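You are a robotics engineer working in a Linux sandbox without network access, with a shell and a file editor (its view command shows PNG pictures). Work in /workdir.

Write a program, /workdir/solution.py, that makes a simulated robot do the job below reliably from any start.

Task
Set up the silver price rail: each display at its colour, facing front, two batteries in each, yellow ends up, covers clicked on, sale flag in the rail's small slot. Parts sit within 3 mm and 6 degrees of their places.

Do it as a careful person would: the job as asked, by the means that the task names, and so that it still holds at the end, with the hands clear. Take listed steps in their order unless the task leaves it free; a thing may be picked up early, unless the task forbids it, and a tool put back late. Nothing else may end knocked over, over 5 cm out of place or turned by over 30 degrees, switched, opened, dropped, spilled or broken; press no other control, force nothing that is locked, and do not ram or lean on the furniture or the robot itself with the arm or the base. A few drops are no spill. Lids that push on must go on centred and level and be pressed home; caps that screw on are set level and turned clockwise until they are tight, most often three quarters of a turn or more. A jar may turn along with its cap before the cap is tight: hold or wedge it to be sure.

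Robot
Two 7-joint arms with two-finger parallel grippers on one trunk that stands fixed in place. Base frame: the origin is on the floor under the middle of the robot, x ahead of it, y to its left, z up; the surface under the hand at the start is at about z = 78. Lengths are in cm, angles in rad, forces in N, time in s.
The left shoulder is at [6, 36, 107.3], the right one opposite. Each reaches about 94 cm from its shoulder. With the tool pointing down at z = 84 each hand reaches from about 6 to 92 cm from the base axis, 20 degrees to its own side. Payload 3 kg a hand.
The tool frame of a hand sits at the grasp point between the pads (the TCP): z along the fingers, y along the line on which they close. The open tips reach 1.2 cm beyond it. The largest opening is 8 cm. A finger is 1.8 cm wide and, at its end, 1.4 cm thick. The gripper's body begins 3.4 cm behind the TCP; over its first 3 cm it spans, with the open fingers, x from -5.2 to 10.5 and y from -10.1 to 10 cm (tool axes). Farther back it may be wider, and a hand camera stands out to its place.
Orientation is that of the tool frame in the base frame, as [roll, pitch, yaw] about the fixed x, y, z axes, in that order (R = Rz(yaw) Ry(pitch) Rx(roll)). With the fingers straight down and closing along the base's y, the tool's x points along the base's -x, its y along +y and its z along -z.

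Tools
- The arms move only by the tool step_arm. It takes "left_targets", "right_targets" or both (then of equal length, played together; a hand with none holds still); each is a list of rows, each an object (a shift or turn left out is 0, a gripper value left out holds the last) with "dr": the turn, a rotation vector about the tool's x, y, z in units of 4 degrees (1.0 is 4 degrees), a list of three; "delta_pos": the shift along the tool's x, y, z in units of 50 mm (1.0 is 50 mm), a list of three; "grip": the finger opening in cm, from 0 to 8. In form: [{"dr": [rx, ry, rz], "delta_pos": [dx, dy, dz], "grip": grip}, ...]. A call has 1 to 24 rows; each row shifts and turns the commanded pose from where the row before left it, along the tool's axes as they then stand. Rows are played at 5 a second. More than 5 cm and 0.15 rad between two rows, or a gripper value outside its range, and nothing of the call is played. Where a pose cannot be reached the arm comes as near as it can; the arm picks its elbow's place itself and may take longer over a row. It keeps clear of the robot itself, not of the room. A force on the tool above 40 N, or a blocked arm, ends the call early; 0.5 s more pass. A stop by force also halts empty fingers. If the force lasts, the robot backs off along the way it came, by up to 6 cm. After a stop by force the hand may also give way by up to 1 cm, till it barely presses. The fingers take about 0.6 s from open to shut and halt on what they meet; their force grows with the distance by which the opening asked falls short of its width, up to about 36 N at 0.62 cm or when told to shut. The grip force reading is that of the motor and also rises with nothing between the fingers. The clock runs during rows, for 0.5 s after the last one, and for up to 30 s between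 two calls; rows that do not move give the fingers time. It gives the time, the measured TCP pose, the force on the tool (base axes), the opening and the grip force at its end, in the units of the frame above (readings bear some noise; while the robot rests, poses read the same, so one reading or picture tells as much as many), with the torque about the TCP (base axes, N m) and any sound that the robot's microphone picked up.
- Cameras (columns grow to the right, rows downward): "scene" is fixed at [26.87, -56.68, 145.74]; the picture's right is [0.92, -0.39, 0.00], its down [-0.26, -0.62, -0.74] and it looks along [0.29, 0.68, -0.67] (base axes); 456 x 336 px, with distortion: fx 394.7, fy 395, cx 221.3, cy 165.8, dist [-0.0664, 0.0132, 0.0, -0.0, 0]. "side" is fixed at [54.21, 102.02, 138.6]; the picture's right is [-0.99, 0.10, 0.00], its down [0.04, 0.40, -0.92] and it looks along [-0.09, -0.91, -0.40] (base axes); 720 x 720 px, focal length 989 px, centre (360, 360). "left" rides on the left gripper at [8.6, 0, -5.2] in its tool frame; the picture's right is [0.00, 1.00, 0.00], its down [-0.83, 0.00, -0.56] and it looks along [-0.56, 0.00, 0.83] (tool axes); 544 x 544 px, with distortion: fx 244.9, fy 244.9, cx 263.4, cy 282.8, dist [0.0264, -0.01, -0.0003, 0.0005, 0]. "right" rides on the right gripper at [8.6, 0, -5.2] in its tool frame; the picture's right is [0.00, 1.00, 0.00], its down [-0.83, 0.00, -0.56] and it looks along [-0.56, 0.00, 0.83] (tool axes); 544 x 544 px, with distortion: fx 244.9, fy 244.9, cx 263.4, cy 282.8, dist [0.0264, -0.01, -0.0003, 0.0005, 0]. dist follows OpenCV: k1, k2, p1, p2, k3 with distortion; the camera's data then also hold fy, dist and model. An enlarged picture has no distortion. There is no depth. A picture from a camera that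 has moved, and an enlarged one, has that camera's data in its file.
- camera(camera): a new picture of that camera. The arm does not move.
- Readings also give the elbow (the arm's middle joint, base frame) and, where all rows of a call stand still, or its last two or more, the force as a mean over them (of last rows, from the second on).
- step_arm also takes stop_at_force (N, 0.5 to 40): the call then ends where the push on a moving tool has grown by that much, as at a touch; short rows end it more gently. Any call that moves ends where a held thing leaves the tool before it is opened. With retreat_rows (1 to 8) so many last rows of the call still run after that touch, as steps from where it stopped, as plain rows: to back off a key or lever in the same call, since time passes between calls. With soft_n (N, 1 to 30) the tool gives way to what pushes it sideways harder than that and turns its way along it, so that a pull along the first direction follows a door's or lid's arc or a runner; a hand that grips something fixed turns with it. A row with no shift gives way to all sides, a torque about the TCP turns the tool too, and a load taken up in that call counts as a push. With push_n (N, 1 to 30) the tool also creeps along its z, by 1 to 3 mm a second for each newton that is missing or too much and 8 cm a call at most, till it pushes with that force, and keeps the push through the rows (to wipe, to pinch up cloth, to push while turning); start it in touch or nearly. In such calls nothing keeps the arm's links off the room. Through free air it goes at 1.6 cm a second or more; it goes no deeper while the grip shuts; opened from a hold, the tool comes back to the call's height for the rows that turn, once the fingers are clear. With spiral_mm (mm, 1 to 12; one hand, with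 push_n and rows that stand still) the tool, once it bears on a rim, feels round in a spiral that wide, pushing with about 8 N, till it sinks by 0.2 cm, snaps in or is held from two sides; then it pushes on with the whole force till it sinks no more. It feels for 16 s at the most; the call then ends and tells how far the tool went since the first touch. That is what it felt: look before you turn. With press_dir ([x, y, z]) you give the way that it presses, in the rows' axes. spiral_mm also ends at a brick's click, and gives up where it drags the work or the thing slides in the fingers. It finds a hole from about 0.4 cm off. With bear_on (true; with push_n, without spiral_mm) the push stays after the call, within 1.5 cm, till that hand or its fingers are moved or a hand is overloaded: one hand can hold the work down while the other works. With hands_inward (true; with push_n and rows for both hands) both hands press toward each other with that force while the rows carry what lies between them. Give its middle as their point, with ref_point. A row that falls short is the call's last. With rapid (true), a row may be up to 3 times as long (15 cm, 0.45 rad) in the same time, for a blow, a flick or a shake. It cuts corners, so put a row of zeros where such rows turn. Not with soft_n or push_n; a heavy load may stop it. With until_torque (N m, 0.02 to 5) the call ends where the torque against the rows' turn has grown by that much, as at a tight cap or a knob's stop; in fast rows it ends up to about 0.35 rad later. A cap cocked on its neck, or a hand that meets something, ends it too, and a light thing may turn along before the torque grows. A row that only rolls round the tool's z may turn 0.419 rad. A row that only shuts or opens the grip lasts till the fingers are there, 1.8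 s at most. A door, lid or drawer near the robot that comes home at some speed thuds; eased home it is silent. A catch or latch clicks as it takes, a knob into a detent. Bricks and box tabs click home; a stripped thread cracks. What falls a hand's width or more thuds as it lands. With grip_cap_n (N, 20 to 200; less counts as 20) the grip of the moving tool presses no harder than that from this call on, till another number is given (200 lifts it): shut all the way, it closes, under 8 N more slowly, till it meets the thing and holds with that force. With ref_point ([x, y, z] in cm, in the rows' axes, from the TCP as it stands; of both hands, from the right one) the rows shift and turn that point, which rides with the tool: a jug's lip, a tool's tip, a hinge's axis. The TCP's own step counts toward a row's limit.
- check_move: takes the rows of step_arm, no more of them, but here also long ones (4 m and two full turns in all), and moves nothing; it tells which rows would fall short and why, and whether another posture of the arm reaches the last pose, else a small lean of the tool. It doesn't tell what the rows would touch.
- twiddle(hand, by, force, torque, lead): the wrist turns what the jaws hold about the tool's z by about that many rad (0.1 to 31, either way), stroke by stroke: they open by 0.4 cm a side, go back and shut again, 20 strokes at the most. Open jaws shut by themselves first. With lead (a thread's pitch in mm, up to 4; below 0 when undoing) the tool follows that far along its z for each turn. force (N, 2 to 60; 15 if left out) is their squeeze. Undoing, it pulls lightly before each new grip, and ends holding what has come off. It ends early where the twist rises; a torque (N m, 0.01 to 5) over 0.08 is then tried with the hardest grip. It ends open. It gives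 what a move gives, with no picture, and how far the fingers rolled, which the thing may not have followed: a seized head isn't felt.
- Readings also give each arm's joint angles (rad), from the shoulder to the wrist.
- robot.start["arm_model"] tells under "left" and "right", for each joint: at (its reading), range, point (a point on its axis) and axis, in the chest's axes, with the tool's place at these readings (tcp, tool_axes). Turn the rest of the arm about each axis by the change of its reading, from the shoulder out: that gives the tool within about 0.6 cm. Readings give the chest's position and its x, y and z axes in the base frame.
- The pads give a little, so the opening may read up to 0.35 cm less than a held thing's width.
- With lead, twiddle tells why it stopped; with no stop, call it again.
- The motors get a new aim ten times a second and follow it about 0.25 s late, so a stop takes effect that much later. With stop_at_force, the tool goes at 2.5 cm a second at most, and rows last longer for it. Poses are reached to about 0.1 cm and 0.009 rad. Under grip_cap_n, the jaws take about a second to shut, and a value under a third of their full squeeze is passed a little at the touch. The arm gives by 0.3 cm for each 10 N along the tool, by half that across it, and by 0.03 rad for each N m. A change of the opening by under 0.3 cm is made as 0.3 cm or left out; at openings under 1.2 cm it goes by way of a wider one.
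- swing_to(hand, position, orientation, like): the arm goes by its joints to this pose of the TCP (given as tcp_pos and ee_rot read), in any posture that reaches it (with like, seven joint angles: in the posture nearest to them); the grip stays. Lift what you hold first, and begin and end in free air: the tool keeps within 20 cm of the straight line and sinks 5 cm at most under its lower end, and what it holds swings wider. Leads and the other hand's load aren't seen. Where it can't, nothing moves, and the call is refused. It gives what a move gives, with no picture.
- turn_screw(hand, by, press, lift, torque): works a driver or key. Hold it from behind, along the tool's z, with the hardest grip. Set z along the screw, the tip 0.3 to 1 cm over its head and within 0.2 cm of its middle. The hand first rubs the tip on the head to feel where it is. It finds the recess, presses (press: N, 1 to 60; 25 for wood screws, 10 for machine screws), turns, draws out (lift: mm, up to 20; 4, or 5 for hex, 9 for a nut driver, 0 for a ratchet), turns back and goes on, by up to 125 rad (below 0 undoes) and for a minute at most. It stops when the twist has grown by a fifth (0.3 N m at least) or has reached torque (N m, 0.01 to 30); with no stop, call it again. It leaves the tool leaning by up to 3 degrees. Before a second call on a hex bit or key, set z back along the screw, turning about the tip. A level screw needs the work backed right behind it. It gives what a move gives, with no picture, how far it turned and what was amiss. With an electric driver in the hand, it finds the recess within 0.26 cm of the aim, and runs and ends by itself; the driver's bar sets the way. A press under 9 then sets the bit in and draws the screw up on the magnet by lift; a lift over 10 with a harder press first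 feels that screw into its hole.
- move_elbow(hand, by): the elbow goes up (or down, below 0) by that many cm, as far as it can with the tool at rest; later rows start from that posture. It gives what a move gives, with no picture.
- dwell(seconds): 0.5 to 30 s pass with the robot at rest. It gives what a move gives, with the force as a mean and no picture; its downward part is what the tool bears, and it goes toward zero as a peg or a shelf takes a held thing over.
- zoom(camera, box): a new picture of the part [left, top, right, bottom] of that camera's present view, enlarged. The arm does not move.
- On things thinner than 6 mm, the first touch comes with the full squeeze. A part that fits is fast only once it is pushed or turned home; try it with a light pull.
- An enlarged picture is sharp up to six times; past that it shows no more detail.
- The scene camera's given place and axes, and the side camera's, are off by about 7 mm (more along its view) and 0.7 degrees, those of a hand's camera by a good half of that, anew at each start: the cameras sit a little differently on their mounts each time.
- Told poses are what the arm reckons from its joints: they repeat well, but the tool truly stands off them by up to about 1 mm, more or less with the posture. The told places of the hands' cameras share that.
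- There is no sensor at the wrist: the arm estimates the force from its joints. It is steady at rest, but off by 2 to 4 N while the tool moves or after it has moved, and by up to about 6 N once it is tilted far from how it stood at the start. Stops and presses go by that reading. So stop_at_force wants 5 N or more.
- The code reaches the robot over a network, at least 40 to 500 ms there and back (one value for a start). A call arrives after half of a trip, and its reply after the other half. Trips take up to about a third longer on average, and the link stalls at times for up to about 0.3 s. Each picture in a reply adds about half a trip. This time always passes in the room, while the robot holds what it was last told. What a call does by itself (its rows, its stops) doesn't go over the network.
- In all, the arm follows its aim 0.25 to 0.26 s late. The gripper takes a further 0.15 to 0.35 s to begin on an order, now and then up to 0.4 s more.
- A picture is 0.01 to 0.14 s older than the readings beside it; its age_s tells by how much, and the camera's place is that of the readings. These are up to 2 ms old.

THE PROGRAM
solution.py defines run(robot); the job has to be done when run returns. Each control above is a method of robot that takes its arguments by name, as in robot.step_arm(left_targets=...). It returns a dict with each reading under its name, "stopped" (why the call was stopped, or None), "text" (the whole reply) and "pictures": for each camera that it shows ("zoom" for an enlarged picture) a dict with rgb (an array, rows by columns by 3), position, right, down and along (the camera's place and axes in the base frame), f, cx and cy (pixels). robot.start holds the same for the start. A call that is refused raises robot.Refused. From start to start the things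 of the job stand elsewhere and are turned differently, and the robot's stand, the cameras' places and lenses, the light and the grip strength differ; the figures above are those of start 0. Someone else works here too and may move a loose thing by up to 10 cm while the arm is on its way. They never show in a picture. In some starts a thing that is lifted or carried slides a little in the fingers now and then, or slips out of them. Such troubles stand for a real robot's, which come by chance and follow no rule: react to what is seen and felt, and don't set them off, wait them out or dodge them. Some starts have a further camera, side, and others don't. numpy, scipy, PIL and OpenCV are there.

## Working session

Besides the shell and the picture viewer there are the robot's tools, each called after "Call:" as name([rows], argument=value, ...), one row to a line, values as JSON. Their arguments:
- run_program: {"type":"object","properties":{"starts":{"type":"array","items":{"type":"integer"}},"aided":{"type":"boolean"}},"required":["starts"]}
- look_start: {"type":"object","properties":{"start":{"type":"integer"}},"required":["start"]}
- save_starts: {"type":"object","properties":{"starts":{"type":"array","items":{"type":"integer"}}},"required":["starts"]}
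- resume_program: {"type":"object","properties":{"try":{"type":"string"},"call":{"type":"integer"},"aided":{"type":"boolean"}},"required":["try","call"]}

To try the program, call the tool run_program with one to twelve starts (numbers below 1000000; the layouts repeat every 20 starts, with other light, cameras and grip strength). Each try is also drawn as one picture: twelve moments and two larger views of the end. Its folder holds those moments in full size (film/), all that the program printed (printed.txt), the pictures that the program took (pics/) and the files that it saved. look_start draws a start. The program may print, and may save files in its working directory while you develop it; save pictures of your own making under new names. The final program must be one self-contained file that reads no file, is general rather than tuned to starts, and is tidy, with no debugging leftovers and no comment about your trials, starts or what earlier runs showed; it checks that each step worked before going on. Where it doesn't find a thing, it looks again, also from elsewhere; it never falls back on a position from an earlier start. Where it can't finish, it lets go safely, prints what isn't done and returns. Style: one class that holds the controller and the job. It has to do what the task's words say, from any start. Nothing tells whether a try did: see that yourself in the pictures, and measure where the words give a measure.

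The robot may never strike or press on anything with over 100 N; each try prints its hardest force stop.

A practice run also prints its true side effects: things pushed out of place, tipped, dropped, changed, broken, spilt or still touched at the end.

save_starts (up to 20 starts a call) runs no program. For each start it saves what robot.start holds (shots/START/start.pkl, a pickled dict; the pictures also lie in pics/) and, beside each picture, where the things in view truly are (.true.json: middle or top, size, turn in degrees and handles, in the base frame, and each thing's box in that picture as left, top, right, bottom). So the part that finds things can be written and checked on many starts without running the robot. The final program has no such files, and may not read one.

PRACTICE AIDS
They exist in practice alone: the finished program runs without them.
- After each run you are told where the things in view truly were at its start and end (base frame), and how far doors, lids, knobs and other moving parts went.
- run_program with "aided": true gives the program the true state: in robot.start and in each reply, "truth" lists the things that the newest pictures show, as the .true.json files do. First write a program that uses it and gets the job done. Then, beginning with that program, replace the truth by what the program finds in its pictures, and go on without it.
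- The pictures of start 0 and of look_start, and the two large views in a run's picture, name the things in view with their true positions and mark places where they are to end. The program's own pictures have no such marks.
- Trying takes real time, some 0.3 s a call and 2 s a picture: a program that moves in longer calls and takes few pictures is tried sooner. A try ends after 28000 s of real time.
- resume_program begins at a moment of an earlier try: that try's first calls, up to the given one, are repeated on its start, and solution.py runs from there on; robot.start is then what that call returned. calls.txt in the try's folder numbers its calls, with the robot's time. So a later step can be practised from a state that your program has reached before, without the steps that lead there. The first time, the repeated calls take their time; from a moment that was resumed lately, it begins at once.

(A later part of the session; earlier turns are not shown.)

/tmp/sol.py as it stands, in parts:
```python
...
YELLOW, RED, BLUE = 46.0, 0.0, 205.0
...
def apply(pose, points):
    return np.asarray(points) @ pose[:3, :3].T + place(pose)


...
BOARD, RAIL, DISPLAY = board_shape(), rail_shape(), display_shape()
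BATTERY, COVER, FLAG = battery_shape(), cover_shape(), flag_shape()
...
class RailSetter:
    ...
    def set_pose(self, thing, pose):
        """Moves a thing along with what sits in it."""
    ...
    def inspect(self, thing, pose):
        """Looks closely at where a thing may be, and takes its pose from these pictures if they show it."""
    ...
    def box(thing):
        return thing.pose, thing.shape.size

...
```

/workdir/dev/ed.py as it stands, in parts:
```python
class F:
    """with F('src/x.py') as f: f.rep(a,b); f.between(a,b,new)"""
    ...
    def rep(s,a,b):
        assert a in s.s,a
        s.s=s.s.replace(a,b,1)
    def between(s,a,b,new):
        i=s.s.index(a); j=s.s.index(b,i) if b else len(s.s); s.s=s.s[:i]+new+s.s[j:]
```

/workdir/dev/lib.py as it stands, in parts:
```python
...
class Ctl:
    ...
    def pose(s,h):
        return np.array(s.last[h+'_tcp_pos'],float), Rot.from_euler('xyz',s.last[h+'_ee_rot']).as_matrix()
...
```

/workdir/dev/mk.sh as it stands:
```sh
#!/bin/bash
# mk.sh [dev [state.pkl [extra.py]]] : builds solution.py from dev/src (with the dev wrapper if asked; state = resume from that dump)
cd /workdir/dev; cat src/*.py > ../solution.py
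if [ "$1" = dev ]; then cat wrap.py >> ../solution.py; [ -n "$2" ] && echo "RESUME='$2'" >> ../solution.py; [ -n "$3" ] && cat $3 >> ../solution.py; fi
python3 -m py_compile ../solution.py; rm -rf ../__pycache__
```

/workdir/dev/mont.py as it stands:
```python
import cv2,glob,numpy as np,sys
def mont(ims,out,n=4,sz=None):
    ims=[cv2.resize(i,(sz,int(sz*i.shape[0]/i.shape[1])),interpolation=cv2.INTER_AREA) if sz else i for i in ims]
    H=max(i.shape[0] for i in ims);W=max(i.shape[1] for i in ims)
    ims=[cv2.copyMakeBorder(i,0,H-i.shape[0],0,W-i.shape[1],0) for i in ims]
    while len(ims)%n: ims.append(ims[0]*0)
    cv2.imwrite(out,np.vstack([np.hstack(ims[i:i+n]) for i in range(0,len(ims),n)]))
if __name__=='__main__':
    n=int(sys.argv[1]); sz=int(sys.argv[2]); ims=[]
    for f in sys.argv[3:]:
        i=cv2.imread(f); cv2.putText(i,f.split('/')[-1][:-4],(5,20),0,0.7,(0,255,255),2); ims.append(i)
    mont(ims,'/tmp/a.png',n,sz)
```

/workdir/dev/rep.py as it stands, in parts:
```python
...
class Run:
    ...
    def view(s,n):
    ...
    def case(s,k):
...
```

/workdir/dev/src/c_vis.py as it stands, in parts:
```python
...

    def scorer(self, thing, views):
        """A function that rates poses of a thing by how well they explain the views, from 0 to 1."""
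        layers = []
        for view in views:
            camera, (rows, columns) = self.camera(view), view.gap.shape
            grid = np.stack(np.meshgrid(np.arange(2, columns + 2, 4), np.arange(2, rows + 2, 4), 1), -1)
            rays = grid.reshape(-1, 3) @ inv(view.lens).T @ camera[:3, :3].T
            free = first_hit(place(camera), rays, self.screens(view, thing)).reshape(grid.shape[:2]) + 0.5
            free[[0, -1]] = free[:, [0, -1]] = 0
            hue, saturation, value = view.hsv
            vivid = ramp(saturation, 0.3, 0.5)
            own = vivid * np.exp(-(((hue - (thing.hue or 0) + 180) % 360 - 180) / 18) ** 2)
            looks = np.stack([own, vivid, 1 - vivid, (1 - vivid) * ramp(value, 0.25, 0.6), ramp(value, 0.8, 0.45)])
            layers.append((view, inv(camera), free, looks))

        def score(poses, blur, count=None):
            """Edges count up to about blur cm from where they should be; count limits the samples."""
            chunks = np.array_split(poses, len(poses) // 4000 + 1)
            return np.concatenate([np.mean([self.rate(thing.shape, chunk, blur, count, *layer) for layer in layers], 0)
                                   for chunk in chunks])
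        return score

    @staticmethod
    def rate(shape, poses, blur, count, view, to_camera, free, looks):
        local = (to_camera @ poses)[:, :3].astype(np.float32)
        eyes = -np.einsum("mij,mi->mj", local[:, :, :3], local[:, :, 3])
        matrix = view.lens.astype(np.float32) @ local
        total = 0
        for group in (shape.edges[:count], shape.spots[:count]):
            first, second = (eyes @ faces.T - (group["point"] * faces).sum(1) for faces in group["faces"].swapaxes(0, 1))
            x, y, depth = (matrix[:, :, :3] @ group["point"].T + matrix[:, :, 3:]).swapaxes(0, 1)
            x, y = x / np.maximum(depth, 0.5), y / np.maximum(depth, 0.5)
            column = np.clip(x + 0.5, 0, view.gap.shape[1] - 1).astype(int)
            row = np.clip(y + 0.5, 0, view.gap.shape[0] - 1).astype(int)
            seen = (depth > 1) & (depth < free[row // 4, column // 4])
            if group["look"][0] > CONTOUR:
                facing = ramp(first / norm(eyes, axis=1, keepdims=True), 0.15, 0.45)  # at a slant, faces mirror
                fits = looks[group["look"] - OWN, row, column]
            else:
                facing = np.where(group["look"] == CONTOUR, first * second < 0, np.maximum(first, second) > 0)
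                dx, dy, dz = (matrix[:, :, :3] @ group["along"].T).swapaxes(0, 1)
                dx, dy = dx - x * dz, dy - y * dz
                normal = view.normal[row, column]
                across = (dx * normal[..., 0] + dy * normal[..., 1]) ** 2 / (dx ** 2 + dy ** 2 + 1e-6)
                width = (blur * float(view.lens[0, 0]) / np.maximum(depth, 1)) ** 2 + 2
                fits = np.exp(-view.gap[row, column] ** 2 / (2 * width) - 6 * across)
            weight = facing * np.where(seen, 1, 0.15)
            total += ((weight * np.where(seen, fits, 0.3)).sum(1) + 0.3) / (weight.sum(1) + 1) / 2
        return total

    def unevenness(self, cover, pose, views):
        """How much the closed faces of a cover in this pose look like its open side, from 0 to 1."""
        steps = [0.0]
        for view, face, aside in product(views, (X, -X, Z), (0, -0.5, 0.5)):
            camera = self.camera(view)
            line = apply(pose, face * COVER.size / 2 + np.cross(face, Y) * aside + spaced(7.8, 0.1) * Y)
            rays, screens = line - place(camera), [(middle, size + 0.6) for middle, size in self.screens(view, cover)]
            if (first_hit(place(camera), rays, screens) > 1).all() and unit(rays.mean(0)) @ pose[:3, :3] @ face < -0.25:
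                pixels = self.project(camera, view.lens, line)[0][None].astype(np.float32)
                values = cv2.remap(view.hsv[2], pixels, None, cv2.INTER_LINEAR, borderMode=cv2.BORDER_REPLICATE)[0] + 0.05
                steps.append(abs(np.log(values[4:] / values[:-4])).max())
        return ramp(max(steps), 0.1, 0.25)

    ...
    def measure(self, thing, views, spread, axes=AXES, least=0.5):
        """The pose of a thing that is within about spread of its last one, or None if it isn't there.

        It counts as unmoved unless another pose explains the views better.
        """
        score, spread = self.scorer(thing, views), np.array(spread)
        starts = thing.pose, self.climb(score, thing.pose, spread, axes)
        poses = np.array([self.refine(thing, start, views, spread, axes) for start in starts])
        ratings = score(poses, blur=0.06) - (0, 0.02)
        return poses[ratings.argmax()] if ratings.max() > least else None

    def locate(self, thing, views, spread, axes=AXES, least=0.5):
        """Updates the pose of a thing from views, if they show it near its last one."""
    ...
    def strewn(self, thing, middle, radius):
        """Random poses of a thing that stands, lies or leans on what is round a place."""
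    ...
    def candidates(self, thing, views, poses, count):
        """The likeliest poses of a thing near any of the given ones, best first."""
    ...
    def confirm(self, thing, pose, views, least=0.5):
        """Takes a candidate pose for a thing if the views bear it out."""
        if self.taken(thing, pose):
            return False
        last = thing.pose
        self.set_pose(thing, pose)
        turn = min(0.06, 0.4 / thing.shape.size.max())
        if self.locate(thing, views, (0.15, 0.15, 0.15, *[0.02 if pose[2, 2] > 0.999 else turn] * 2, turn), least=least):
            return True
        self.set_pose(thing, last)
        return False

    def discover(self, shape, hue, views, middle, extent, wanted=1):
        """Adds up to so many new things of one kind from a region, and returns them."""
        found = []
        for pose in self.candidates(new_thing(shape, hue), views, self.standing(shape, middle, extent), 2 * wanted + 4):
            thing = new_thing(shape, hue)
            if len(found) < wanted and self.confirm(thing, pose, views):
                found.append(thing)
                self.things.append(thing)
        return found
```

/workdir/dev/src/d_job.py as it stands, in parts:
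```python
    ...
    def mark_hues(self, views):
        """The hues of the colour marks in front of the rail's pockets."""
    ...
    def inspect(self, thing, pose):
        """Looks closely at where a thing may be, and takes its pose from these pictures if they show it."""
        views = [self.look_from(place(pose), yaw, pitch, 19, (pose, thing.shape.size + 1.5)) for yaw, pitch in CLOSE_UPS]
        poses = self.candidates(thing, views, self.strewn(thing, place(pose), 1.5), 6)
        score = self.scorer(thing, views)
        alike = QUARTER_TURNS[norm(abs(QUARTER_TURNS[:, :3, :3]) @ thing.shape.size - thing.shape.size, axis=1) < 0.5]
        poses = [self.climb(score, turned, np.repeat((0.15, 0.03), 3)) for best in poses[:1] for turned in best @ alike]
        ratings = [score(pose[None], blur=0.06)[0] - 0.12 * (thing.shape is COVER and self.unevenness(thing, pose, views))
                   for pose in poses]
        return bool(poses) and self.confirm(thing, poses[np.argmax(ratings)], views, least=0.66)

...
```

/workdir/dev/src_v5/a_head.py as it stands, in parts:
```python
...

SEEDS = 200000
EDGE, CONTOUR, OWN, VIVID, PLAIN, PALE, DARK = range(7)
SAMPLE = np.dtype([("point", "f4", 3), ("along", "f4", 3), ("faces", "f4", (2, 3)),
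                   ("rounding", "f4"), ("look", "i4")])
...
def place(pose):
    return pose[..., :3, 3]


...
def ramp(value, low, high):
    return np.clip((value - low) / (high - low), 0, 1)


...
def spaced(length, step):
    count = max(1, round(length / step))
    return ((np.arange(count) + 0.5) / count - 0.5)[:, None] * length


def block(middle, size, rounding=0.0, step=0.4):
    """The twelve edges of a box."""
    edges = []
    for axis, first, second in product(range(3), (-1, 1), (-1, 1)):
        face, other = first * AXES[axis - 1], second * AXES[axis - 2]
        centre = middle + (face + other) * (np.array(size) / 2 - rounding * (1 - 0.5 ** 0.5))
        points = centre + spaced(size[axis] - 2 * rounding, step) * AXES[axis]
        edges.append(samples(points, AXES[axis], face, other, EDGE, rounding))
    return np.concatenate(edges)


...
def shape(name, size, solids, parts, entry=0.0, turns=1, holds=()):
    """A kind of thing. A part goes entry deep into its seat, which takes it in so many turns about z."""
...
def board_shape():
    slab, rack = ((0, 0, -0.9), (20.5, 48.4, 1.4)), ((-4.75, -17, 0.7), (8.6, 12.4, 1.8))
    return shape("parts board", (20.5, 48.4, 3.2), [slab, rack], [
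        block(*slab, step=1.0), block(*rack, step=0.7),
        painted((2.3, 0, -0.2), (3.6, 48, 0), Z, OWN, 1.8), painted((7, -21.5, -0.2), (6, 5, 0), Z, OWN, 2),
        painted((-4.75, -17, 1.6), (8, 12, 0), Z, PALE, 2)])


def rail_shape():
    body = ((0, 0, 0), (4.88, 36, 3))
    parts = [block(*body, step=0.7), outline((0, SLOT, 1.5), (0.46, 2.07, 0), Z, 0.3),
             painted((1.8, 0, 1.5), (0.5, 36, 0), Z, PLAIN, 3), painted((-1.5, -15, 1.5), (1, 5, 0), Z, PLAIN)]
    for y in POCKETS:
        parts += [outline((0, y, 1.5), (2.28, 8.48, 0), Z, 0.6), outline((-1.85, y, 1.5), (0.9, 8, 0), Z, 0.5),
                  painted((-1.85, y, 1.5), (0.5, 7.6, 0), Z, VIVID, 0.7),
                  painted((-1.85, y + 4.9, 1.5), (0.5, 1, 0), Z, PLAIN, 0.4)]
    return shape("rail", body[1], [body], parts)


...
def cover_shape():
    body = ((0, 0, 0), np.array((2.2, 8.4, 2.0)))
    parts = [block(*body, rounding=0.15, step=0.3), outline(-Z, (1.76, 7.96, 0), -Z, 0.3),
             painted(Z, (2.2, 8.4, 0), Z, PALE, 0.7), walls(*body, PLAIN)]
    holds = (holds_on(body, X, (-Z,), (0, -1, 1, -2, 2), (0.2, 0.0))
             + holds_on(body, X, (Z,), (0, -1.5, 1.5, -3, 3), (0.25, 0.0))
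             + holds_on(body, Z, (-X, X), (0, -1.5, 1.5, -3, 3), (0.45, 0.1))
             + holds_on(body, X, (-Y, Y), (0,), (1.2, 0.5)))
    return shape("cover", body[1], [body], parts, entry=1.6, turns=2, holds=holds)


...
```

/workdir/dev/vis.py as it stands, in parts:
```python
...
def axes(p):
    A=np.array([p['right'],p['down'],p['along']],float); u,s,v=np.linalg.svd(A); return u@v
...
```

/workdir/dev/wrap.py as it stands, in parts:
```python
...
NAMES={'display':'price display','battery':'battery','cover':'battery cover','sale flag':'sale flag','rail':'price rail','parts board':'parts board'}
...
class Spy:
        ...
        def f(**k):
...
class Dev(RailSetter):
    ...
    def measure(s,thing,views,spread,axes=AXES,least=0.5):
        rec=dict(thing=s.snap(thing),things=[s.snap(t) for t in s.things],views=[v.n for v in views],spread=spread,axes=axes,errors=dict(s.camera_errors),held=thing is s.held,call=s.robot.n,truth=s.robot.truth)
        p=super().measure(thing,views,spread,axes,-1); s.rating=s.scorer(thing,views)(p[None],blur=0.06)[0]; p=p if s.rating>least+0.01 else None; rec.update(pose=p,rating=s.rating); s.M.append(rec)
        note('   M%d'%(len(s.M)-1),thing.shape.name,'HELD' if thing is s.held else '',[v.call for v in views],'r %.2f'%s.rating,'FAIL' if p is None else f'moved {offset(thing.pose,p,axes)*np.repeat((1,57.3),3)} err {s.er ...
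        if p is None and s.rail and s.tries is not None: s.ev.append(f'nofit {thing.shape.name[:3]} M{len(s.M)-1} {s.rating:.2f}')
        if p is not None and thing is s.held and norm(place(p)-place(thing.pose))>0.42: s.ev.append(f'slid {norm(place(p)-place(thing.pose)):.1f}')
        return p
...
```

View /tmp/a.png

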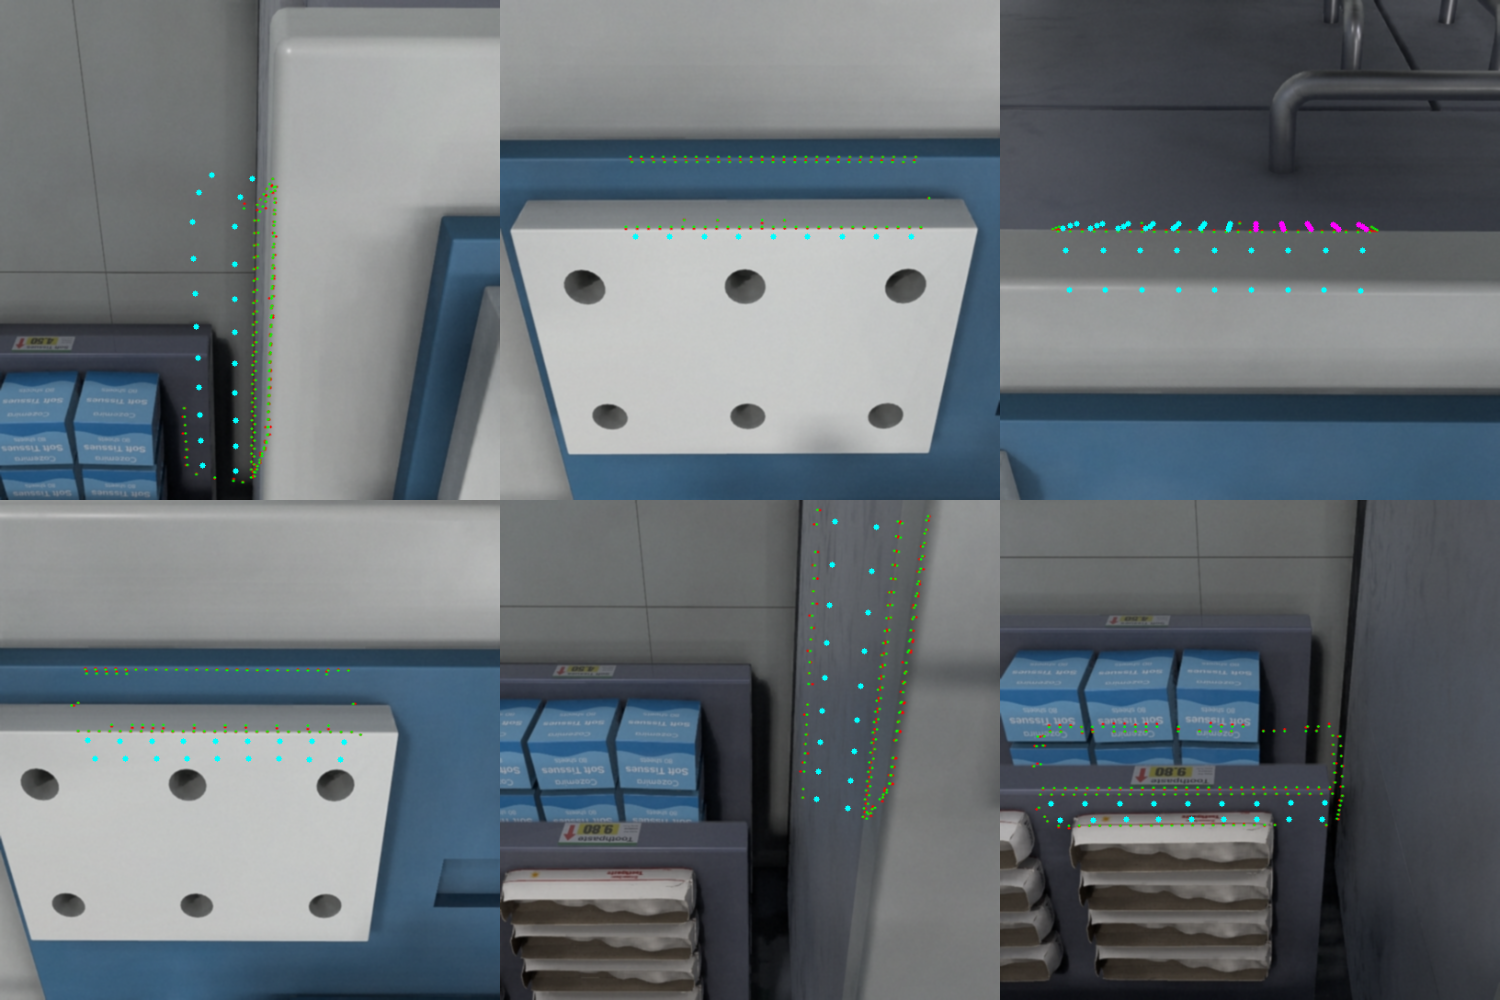

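```bash
cd /workdir/dev; python3 - <<'E'
from ed import F
with F('src/c_vis.py') as f:
    f.between('''    @staticmethod
    def rate(''','''    def unevenness''','''    @staticmethod
    def rate(shape, poses, blur, count, view, to_camera, free, looks):
        """Rates poses in one view, half by the edges and half by the spots; spots of a wrong colour spoil that half."""
        local = (to_camera @ poses)[:, :3].astype(np.float32)
        eyes = -np.einsum("mij,mi->mj", local[:, :, :3], local[:, :, 3])
        matrix = view.lens.astype(np.float32) @ local

        def sight(group):
            """Where samples lie in the picture, whether they are hidden, and how far the eye is over their faces."""
            x, y, depth = (matrix[:, :, :3] @ group["point"].T + matrix[:, :, 3:]).swapaxes(0, 1)
            x, y = x / np.maximum(depth, 0.5), y / np.maximum(depth, 0.5)
            pixel = tuple(np.clip(at + 0.5, 0, size - 1).astype(int) for at, size in zip((y, x), view.gap.shape))
            seen = (depth > 1) & (depth < free[pixel[0] // 4, pixel[1] // 4])
            over = [eyes @ faces.T - (group["point"] * faces).sum(1) for faces in group["faces"].swapaxes(0, 1)]
            return x, y, depth, pixel, seen, over

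        def mean(fits, facing):
            weight = facing * np.where(seen, 1, 0.15)
            return ((weight * np.where(seen, fits, UNSEEN)).sum(1) + UNSEEN) / (weight.sum(1) + 1)

        edges, spots = shape.edges[:count], shape.spots[:count]
        x, y, depth, pixel, seen, (first, second) = sight(edges)
        dx, dy, dz = (matrix[:, :, :3] @ edges["along"].T).swapaxes(0, 1)
        dx, dy, normal = dx - x * dz, dy - y * dz, view.normal[pixel]
        across = (dx * normal[..., 0] + dy * normal[..., 1]) ** 2 / (dx ** 2 + dy ** 2 + 1e-6)
        width = (blur * float(view.lens[0, 0]) / np.maximum(depth, 1)) ** 2 + 2
        by_edges = mean(np.exp(-view.gap[pixel] ** 2 / (2 * width) - 6 * across),
                        np.where(edges["look"] == CONTOUR, first * second < 0, np.maximum(first, second) > 0))

        _, _, _, pixel, seen, (first, _) = sight(spots)
        fits = looks[(spots["look"] - OWN, *pixel)]
        facing = ramp(first / norm(eyes, axis=1, keepdims=True), 0.15, 0.45)  # faces seen at a slant mirror the room
        return (by_edges + mean(fits, facing) * ramp(mean(fits, facing * (spots["look"] == OWN)), 0, UNSEEN)) / 2

''')
with F('src/a_head.py') as f:
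    f.rep('SEEDS = 200000\n','SEEDS = 200000\nUNSEEN = 0.3  # the rating of what a picture does not show\n')
    f.rep('''def block(middle, size, rounding=0.0, step=0.4):
    """The twelve edges of a box."""''','''def block(middle, size, rounding=0.0, steps=(0.4, 0.4, 0.4)):
    """The twelve edges of a box, sampled in steps along its axes."""''')
    f.rep('spaced(size[axis] - 2 * rounding, step)','spaced(size[axis] - 2 * rounding, steps[axis])')
    f.rep('block(*slab, step=1.0), block(*rack, step=0.7)','block(*slab, steps=(1, 1, 1)), block(*rack, steps=(0.7, 0.7, 0.7))')
    f.rep('block(*body, step=0.7)','block(*body, steps=(0.7, 0.7, 0.7))')
    f.rep('block(*body, rounding=0.15, step=0.3)','block(*body, rounding=0.15, steps=(0.1, 0.3, 0.1))')
E
cat > c5.py <<'E'
# re-run the close inspection on logged 4-view sets
from rep import *
for name in sys.argv[2:]:
    R=Run(name); o=[]
    for k,m in enumerate(R.M):
        if len(m['views'])<3 or m['thing'][1] not in sys.argv[1] or R.V[m['views'][0]]['pic']['f']<300: continue
        c,th,vs,r=R.case(k)
        poses=c.candidates(th,vs,c.strewn(th,place(th.pose),1.5),6)
        if not poses: o.append('none'); continue
        th.pose=poses[0]; p=c.measure(th,vs,(0.15,0.15,0.15,.05,.05,.05),least=-1)
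        T=[t for t in r['truth'] if t['name']==NAMES[th.shape.name]] if r['truth'] else None
        good='?' if not T else ('T' if min(norm(place(p)-t['centre']) for t in T)<0.8 else 'F')
        o.append('%s%.2f/%.2f'%(good,c.scorer(th,vs)(p[None],blur=0.06)[0],r['rating']))
    print(name,*o,flush=True)
E
(python3 c5.py cover 048_start123 > /tmp/o1 &  python3 c5.py cover 046_start3 044_start3 > /tmp/o2; wait); cat /tmp/o1 /tmp/o2
```

```text
048_start123 ?0.60/0.60 ?0.60/0.55 ?0.67/0.70 ?0.64/0.72 ?0.69/0.72 ?0.68/0.70 ?0.66/0.69 ?0.66/0.68 ?0.62/0.63 ?0.66/0.67 ?0.69/0.72 ?0.67/0.75 ?0.63/0.67 ?0.64/0.69 ?0.65/0.70 ?0.65/0.66 ?0.68/0.69 ?0.66/0.72
046_start3 T0.90/0.89 T0.89/0.89 T0.90/0.90 T0.90/0.89 T0.91/0.91 T0.86/0.93 T0.86/0.87 T0.88/0.89 T0.90/0.89 T0.86/0.87 T0.86/0.83 T0.86/0.79 T0.88/0.87 T0.87/0.81 T0.87/0.82
044_start3 T0.85/0.85 T0.82/0.83 T0.85/0.83 T0.88/0.89 T0.82/0.85 T0.92/0.92 T0.85/0.91 T0.90/0.91 T0.91/0.91 T0.91/0.91 T0.90/0.90 T0.89/0.89 T0.90/0.89 T0.90/0.90 T0.88/0.88
```

```bash
cd /workdir/dev; cat > c6.py <<'E'
# ratings of all logged accepted measurements: present code against logged
from rep import *
out={}
for name in sys.argv[1:]:
    R=Run(name)
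    for k,m in enumerate(R.M):
        if m['pose'] is None: continue
        c,th,vs,r=R.case(k)
        new=c.scorer(th,vs)(r['pose'][None],blur=0.06)[0]
        key=(th.shape.name,len(vs),'wide' if vs[0].lens[0,0]<300 else 'near','held' if r['held'] else '')
        out.setdefault(key,[]).append((new,new-r['rating']))
        if new<r['rating']-0.08: print(name,k,key,'%.2f from %.2f'%(new,r['rating']))
for k in sorted(out): a=np.array(out[k]); print(k,len(a),np.percentile(a[:,0],(0,10,50,100)).round(2),'change',np.percentile(a[:,1],(0,50,100)).round(2))
E
(python3 c6.py 048_start110 048_start113 048_start129 > /tmp/o1 &  python3 c6.py 047_start107 047_start103 047_start108 > /tmp/o2; wait); cat /tmp/o1 /tmp/o2; python3 c6.py 048_start120 | head -8
```

```text
('battery', 1, 'near', '') 56 [0.71 0.73 0.9  0.93] change [0. 0. 0.]
('battery', 1, 'near', 'held') 77 [0.79 0.82 0.86 0.92] change [0. 0. 0.]
('battery', 4, 'near', '') 1 [0.89 0.89 0.89 0.89] change [0. 0. 0.]
('battery', 4, 'wide', '') 18 [0.62 0.63 0.64 0.75] change [0. 0. 0.]
('cover', 1, 'near', '') 27 [0.88 0.9  0.93 0.94] change [-0.02  0.01  0.02]
('cover', 1, 'near', 'held') 40 [0.82 0.85 0.89 0.92] change [-0.03  0.    0.02]
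('cover', 4, 'wide', '') 9 [0.73 0.75 0.83 0.84] change [-0.03 -0.02 -0.01]
('display', 1, 'near', '') 54 [0.6  0.71 0.86 0.94] change [-0.06  0.    0.  ]
('display', 1, 'near', 'held') 39 [0.74 0.75 0.86 0.89] change [0. 0. 0.]
('display', 2, 'near', '') 63 [0.59 0.66 0.83 0.86] change [-0.03  0.    0.  ]
('display', 4, 'wide', '') 9 [0.61 0.64 0.68 0.81] change [-0.05  0.    0.  ]
('parts board', 1, 'wide', '') 28 [0.55 0.61 0.66 0.78] change [0. 0. 0.]
('rail', 1, 'near', '') 12 [0.62 0.64 0.69 0.78] change [0. 0. 0.]
('rail', 1, 'wide', '') 36 [0.79 0.82 0.85 0.88] change [0. 0. 0.]
('rail', 2, 'near', '') 27 [0.61 0.63 0.67 0.75] change [0. 0. 0.]
('sale flag', 1, 'near', '') 9 [0.84 0.84 0.87 0.91] change [0. 0. 0.]
('sale flag', 1, 'near', 'held') 12 [0.84 0.85 0.9  0.92] change [0. 0. 0.]
('sale flag', 4, 'wide', '') 3 [0.58 0.58 0.58 0.59] change [0. 0. 0.]
047_start107 151 ('display', 1, 'near', '') 0.48 from 0.66
047_start107 155 ('display', 2, 'near', '') 0.51 from 0.59
('battery', 1, 'near', '') 54 [0.62 0.69 0.88 0.92] change [-0.   -0.    0.01]
('battery', 1, 'near', 'held') 83 [0.76 0.79 0.85 0.91] change [0.   0.   0.01]
('battery', 4, 'wide', '') 18 [0.61 0.62 0.64 0.73] change [0.01 0.05 0.11]
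('cover', 1, 'near', '') 27 [0.81 0.86 0.91 0.93] change [-0.04  0.    0.02]
('cover', 1, 'near', 'held') 38 [0.66 0.72 0.86 0.92] change [-0.05 -0.01  0.01]
('cover', 4, 'wide', '') 9 [0.77 0.78 0.82 0.86] change [-0.04 -0.02 -0.01]
('display', 1, 'near', '') 54 [0.48 0.68 0.84 0.94] change [-0.19 -0.    0.05]
('display', 1, 'near', 'held') 41 [0.7  0.73 0.83 0.88] change [-0.02 -0.   -0.  ]
('display', 2, 'near', '') 67 [0.51 0.65 0.8  0.86] change [-0.08  0.    0.03]
('display', 4, 'wide', '') 9 [0.61 0.63 0.66 0.76] change [-0.02 -0.01  0.  ]
('parts board', 1, 'wide', '') 30 [0.55 0.61 0.67 0.76] change [0. 0. 0.]
('rail', 1, 'near', '') 12 [0.64 0.66 0.71 0.77] change [0. 0. 0.]
('rail', 1, 'wide', '') 36 [0.76 0.81 0.84 0.9 ] change [0. 0. 0.]
('rail', 2, 'near', '') 32 [0.6  0.62 0.68 0.75] change [-0.  0.  0.]
('sale flag', 1, 'near', '') 9 [0.8  0.82 0.85 0.89] change [0. 0. 0.]
('sale flag', 1, 'near', 'held') 15 [0.81 0.82 0.84 0.91] change [-0. -0. -0.]
('sale flag', 4, 'wide', '') 3 [0.54 0.55 0.57 0.58] change [0.01 0.01 0.03]
048_start120 23 ('display', 4, 'wide', '') 0.38 from 0.64
048_start120 24 ('display', 4, 'wide', '') 0.37 from 0.61
048_start120 36 ('display', 1, 'near', '') 0.44 from 0.62
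048_start120 37 ('display', 1, 'near', '') 0.43 from 0.60
048_start120 40 ('display', 1, 'near', 'held') 0.42 from 0.56
048_start120 44 ('display', 1, 'near', 'held') 0.42 from 0.56
048_start120 48 ('display', 1, 'near', 'held') 0.43 from 0.57
048_start120 52 ('display', 1, 'near', 'held') 0.42 from 0.56
```

```bash
cd /workdir/dev; python3 t8.py 047_start107 151,155:0,155:1,143,147:1,161
```

```text
display r 0.48 {6: (17, np.float64(1.0)), 2: (31, np.float64(0.07)), 4: (16, np.float64(1.0))}
display r 0.49 {2: (31, np.float64(0.09)), 6: (14, np.float64(0.99)), 4: (16, np.float64(1.0))}
display r 0.53 {2: (6, np.float64(0.46)), 6: (2, np.float64(1.0))}
display r 0.74 {2: (16, np.float64(0.95)), 6: (4, np.float64(1.0))}Traceback (most recent call last):
  File "/workdir/dev/t8.py", line 22, in <module>
    ims.append(spots(c,th,vs[j[0] if j else -1],500))
                          ~~^^^^^^^^^^^^^^^^^^^
IndexError: list index out of range
```

View /tmp/a.png

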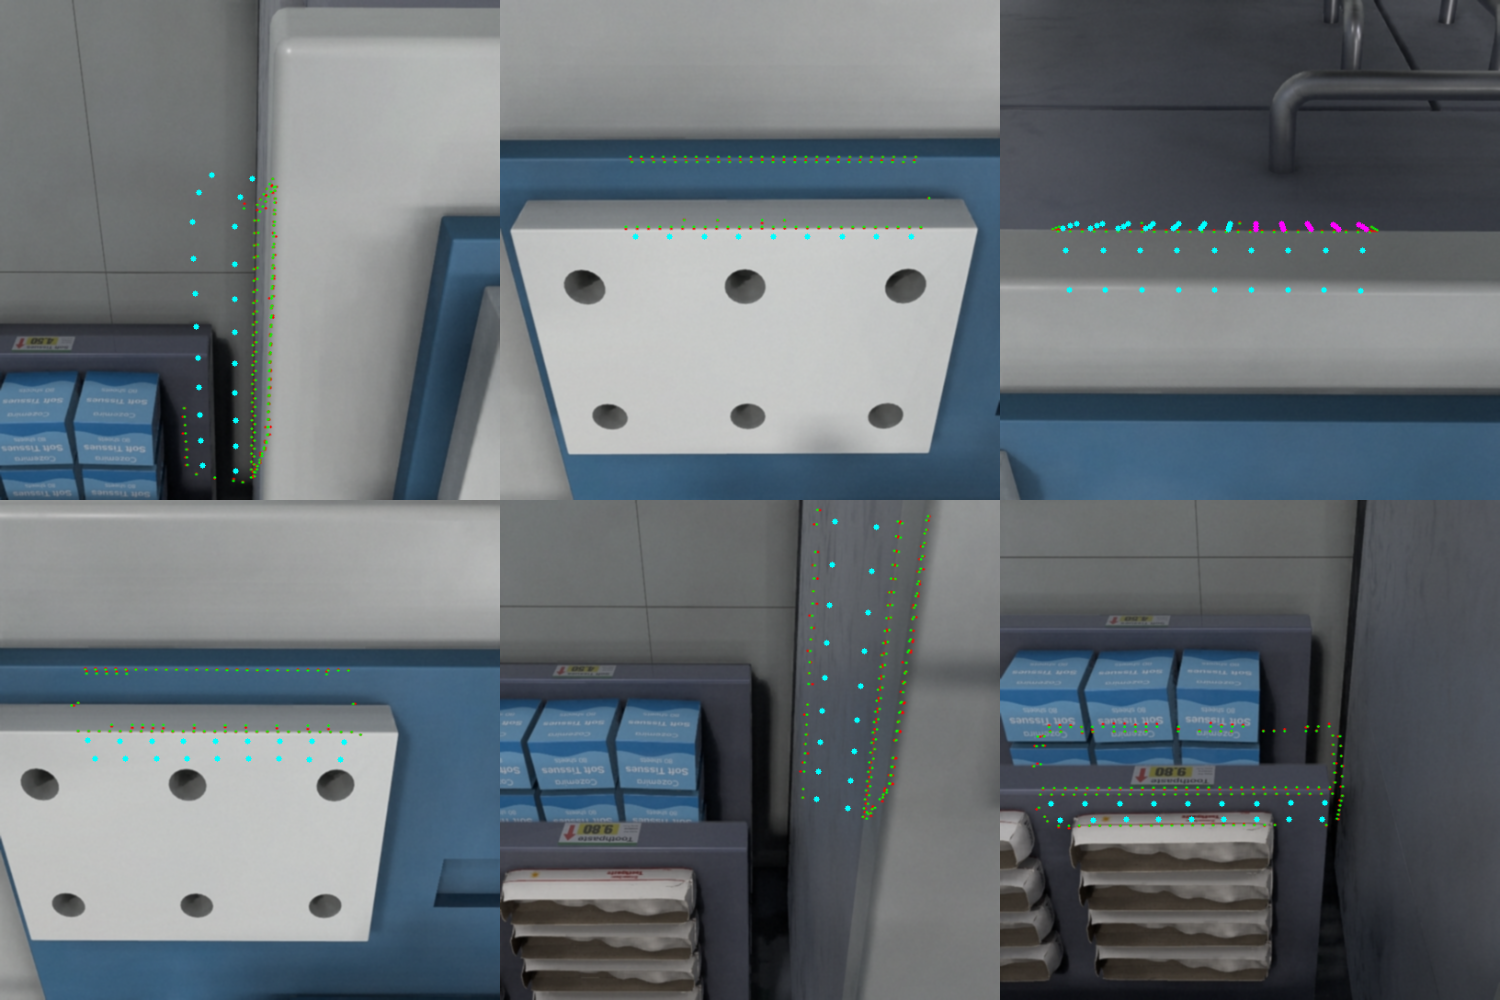

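```bash
cd /workdir/dev; python3 t8.py 047_start107 151,155:1,143
```

```text
display r 0.48 {6: (17, np.float64(1.0)), 2: (31, np.float64(0.07)), 4: (16, np.float64(1.0))}
display r 0.53 {2: (6, np.float64(0.46)), 6: (2, np.float64(1.0))}
display r 0.74 {2: (16, np.float64(0.95)), 6: (4, np.float64(1.0))}
```

View /tmp/a.png

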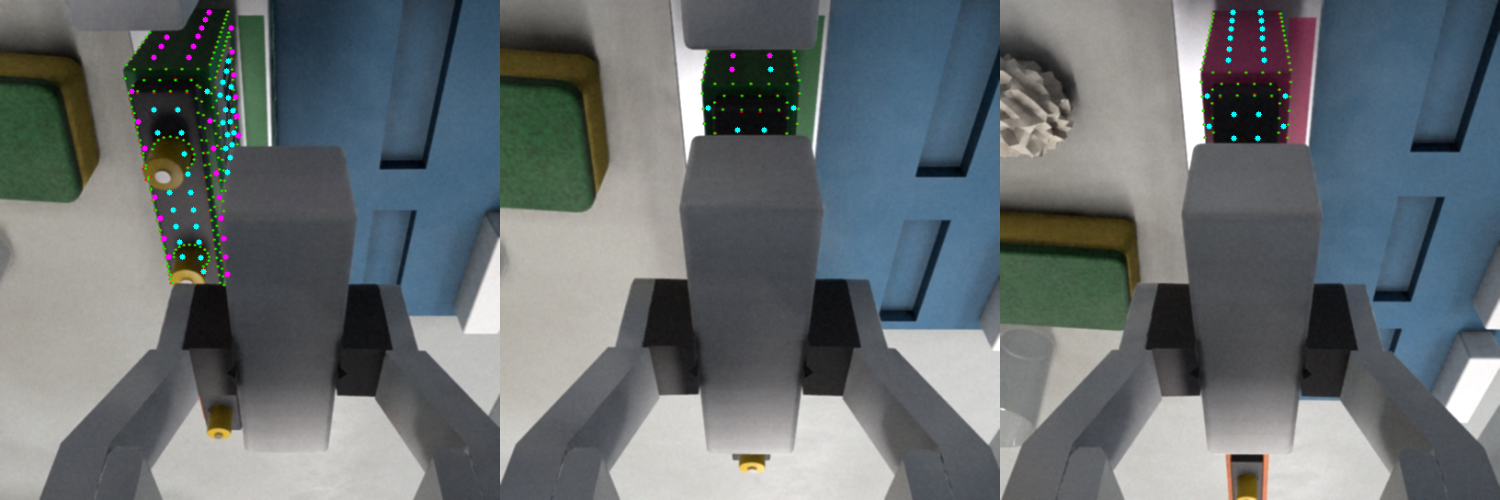

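```bash
cd /workdir/dev; python3 - <<'E'
from ed import F
with F('src/c_vis.py') as f:
    f.rep('''    def scorer(self, thing, views):
        """A function that rates poses of a thing by how well they explain the views, from 0 to 1."""''','''    def scorer(self, thing, views, known=False):
        """A function that rates poses of a thing by how well they explain the views, from 0 to 1.

        Unless the thing is known to be about there, a pose that lacks its colour loses up to half of that.
        """''')
    f.between('''            chunks = np.array_split(poses''','''        return score''','''            by_edges, by_spots, by_colour = np.concatenate([
                [self.rate(thing.shape, chunk, blur, count, *layer) for layer in layers]
                for chunk in np.array_split(poses, len(poses) // 4000 + 1)], -1).swapaxes(0, 1)
            return np.mean(by_edges + by_spots * (known or ramp(by_colour, 0, UNSEEN)), 0) / 2
''')
    f.rep('''"""Rates poses in one view, half by the edges and half by the spots; spots of a wrong colour spoil that half."""''','''"""Rates poses in one view: by the edges, by all spots, and by the spots of the thing's own colour."""''')
    f.rep('''        return (by_edges + mean(fits, facing) * ramp(mean(fits, facing * (spots["look"] == OWN)), 0, UNSEEN)) / 2''','''        return by_edges, mean(fits, facing), mean(fits, facing * (spots["look"] == OWN))''')
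    f.rep('score, spread = self.scorer(thing, views), np.array(spread)','score, spread = self.scorer(thing, views, known=True), np.array(spread)')
    f.between('''        last = thing.pose
''','''    def discover''','''        last, turn = thing.pose, min(0.06, 0.4 / thing.shape.size.max())
        lean = 0.02 if pose[2, 2] > 0.999 else turn
        self.set_pose(thing, pose)
        self.locate(thing, views, (0.15, 0.15, 0.15, lean, lean, turn), least=0)
        borne_out = self.scorer(thing, views)(thing.pose[None], blur=0.06)[0] > least
        if not borne_out:
            self.set_pose(thing, last)
        return borne_out

''')
with F('src/d_job.py') as f:
    f.rep('''        return bool(poses) and self.confirm(thing, poses[np.argmax(ratings)], views, least=0.66)''','''        least = 0.75 if thing.shape is COVER else 0.65  # a cover has no colour to tell it by
        return bool(poses) and self.confirm(thing, poses[np.argmax(ratings)], views, least)''')
with F('wrap.py') as f:
    f.rep("s.rating=s.scorer(thing,views)(p[None],blur=0.06)[0]","s.rating=s.scorer(thing,views,least>0)(p[None],blur=0.06)[0]")
E
cat > c7.py <<'E'
# replay the stock-taking on logged survey views
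from rep import *
for name in sys.argv[1:]:
    R=Run(name); k=next(i for i,m in enumerate(R.M) if m['thing'][1]=='display')
    c,th,vs,r=R.case(k); c.things=c.things[:2]
    allv=[R.view(n) for n in range(r['views'][0],r['views'][0]+10)]
    for v in allv: v.load=None
    hues=c.mark_hues(allv); o=[]
    for shape,hue,n in [(DISPLAY,h,1) for h in hues]+[(FLAG,RED,1),(BATTERY,YELLOW,6),(COVER,None,3)]:
        F=c.discover(shape,hue,vs,apply(c.board.pose,(0,0,-0.7)),(15,28,1.0),n)
        for t in F:
            p=apply(inv(c.rail.pose),place(t.pose))
            o.append('%s%.2f'%(shape.name[0],c.scorer(t,vs)(t.pose[None],blur=0.06)[0])+('(%.0f,%.0f,%+.0f)'%(p[0],p[1],t.pose[0,0]) if shape in (DISPLAY,FLAG) else '' if shape is COVER or min(abs(p[0]+9.5),abs(p[0]+14.5))+min(abs(p[1]+np.array([17,21.5,26])))<0.8 else 'BAD'))
        if len(F)<n: o.append('MISSING')
    print(name[4:],*o,flush=True)
E
(python3 c7.py $(cd ../runs; ls -d 047_*) > /tmp/o1 &  python3 c7.py $(cd ../runs; ls -d 048_*) > /tmp/o2; wait); cat /tmp/o1 /tmp/o2
```

```text
start100 d0.59(-9,14,+1) d0.66(-9,-8,+1) d0.77(-9,3,+1) s0.55(-1,-24,+1) b0.73 b0.69 b0.63 b0.62 b0.60 b0.60 c0.86 c0.83 c0.75
start101 d0.64(-9,14,+1) d0.67(-9,-8,+1) d0.76(-9,3,+1) s0.56(-1,-24,-1) b0.72 b0.70 b0.61 b0.60 b0.60 b0.61 c0.84 c0.81 c0.69
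start102 d0.64(-9,14,+1) d0.68(-9,-8,+1) d0.75(-9,3,+1) s0.60(-1,-24,-1) b0.75 b0.71 b0.64 b0.64 b0.63 b0.63 c0.87 c0.85 c0.80
start103 d0.64(-9,14,+1) d0.66(-9,-8,+1) d0.74(-9,3,+1) s0.59(-1,-25,-1) b0.73 b0.73 b0.64 b0.64 b0.64 b0.62 c0.86 c0.83 c0.81
start104 d0.66(-9,14,+1) d0.68(-9,-8,+1) d0.78(-9,3,+1) s0.57(-1,-24,+1) b0.75 b0.73 b0.66 b0.65 b0.65 b0.64 c0.83 c0.83 c0.80
start105 d0.62(-9,14,+1) d0.68(-9,-8,+1) d0.75(-9,3,+1) s0.57(-1,-25,+1) b0.72 b0.71 b0.64 b0.64 b0.63 b0.62 c0.85 c0.84 c0.80
start106 d0.64(-9,14,+1) d0.64(-9,-8,+1) d0.74(-9,3,+1) s0.56(-0,-25,-1) b0.69 b0.69 b0.63 b0.62 b0.62 b0.62 c0.86 c0.85 c0.79
start107 d0.61(-9,14,+1) d0.65(-9,-8,+1) d0.76(-9,3,+1) s0.58(-1,-24,-1) b0.69 b0.69 b0.63 b0.63 b0.63 b0.63 c0.84 c0.79 c0.78
start108 d0.63(-9,14,+1) d0.68(-9,-8,+1) d0.75(-9,3,+1) s0.58(-1,-24,-1) b0.74 b0.71 b0.64 b0.63 b0.62 b0.63 c0.83 c0.82 c0.78
start109 d0.66(-9,15,+1) d0.68(-9,-8,+1) d0.78(-9,3,+1) s0.59(-1,-25,+1) b0.74 b0.72 b0.65 b0.65 b0.64 b0.64 c0.83 c0.82 c0.77
start18 d0.66(-9,14,+1) d0.67(-9,-8,+1) d0.77(-9,3,+1) s0.60(-1,-24,-1) b0.74 b0.73 b0.65 b0.65 b0.65 b0.64 c0.85 c0.84 c0.81
start19 d0.65(-9,14,+1) d0.69(-9,-8,+1) d0.78(-9,3,+1) s0.59(-1,-24,-1) b0.74 b0.74 b0.66 b0.65 b0.65 b0.64 c0.86 c0.84 c0.81
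start110 d0.61(-9,14,+1) d0.68(-9,-8,+1) d0.75(-9,3,+1) s0.58(-1,-25,+1) b0.72 b0.70 b0.65 b0.63 b0.63 b0.63 c0.83 c0.82 c0.76
start111 d0.62(-9,14,+1) d0.64(-9,-8,+1) d0.74(-9,3,+1) s0.58(-1,-24,-1) b0.72 b0.72 b0.63 b0.63 b0.63 b0.62 c0.81 c0.82 c0.77
start112 d0.67(-9,15,+1) d0.67(-9,-8,+1) d0.74(-9,3,+1) s0.58(-1,-24,+1) b0.75 b0.72 b0.63 b0.64 b0.64 b0.62 c0.85 c0.82 c0.81
start113 d0.67(-9,14,+1) d0.68(-9,-8,+1) d0.72(-9,3,+1) s0.59(-1,-24,-1) b0.73 b0.72 b0.63 b0.63 b0.63 b0.63 c0.84 c0.82 c0.79
start114 d0.59(-9,14,+1) d0.71(-9,-8,+1) d0.78(-9,3,+1) s0.60(-1,-24,+1) b0.75 b0.71 b0.65 b0.64 b0.64 b0.64 c0.86 c0.83 c0.76
start115 d0.64(-9,14,+1) d0.67(-9,-8,+1) d0.75(-9,3,+1) s0.58(-1,-24,-1) b0.74 b0.71 b0.65 b0.64 b0.64 b0.62 c0.84 c0.84 c0.80
start116 d0.65(-9,14,+1) d0.68(-9,-8,+1) d0.77(-9,3,+1) s0.59(-1,-24,-1) b0.73 b0.72 b0.64 b0.63 b0.63 b0.62 c0.83 c0.82 c0.80
start117 d0.66(-9,14,+1) d0.68(-9,-8,+1) d0.77(-9,3,+1) s0.59(-1,-25,-1) b0.74 b0.73 b0.65 b0.65 b0.63 b0.63 c0.85 c0.84 c0.81
start120 d0.62(-9,15,+1) d0.70(-9,-8,+1) d0.78(-9,3,+1) s0.58(-1,-25,+1) b0.75 b0.71 b0.66 b0.65 b0.63 b0.63 c0.86 c0.84 c0.78
start123 d0.67(-9,14,+1) d0.70(-9,-8,+1) d0.81(-9,3,+1) s0.60(-1,-24,+1) b0.77 b0.74 b0.65 b0.65 b0.65 b0.63 c0.87 c0.86 c0.81
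start126 d0.65(-9,14,+1) d0.67(-9,-8,+1) d0.75(-9,3,+1) s0.56(-1,-24,-1) b0.74 b0.72 b0.64 b0.64 b0.63 b0.63 c0.87 c0.85 c0.78
start129 d0.65(-9,14,+1) d0.68(-9,-8,+1) d0.80(-9,3,+1) s0.59(-1,-24,+1) b0.75 b0.73 b0.65 b0.63 b0.64 b0.63 c0.84 c0.83 c0.73
```

```bash
cd /workdir/dev; ./mk.sh dev; rm -rf src_v5; cp -r src src_v5
```

```text
(no output)
```

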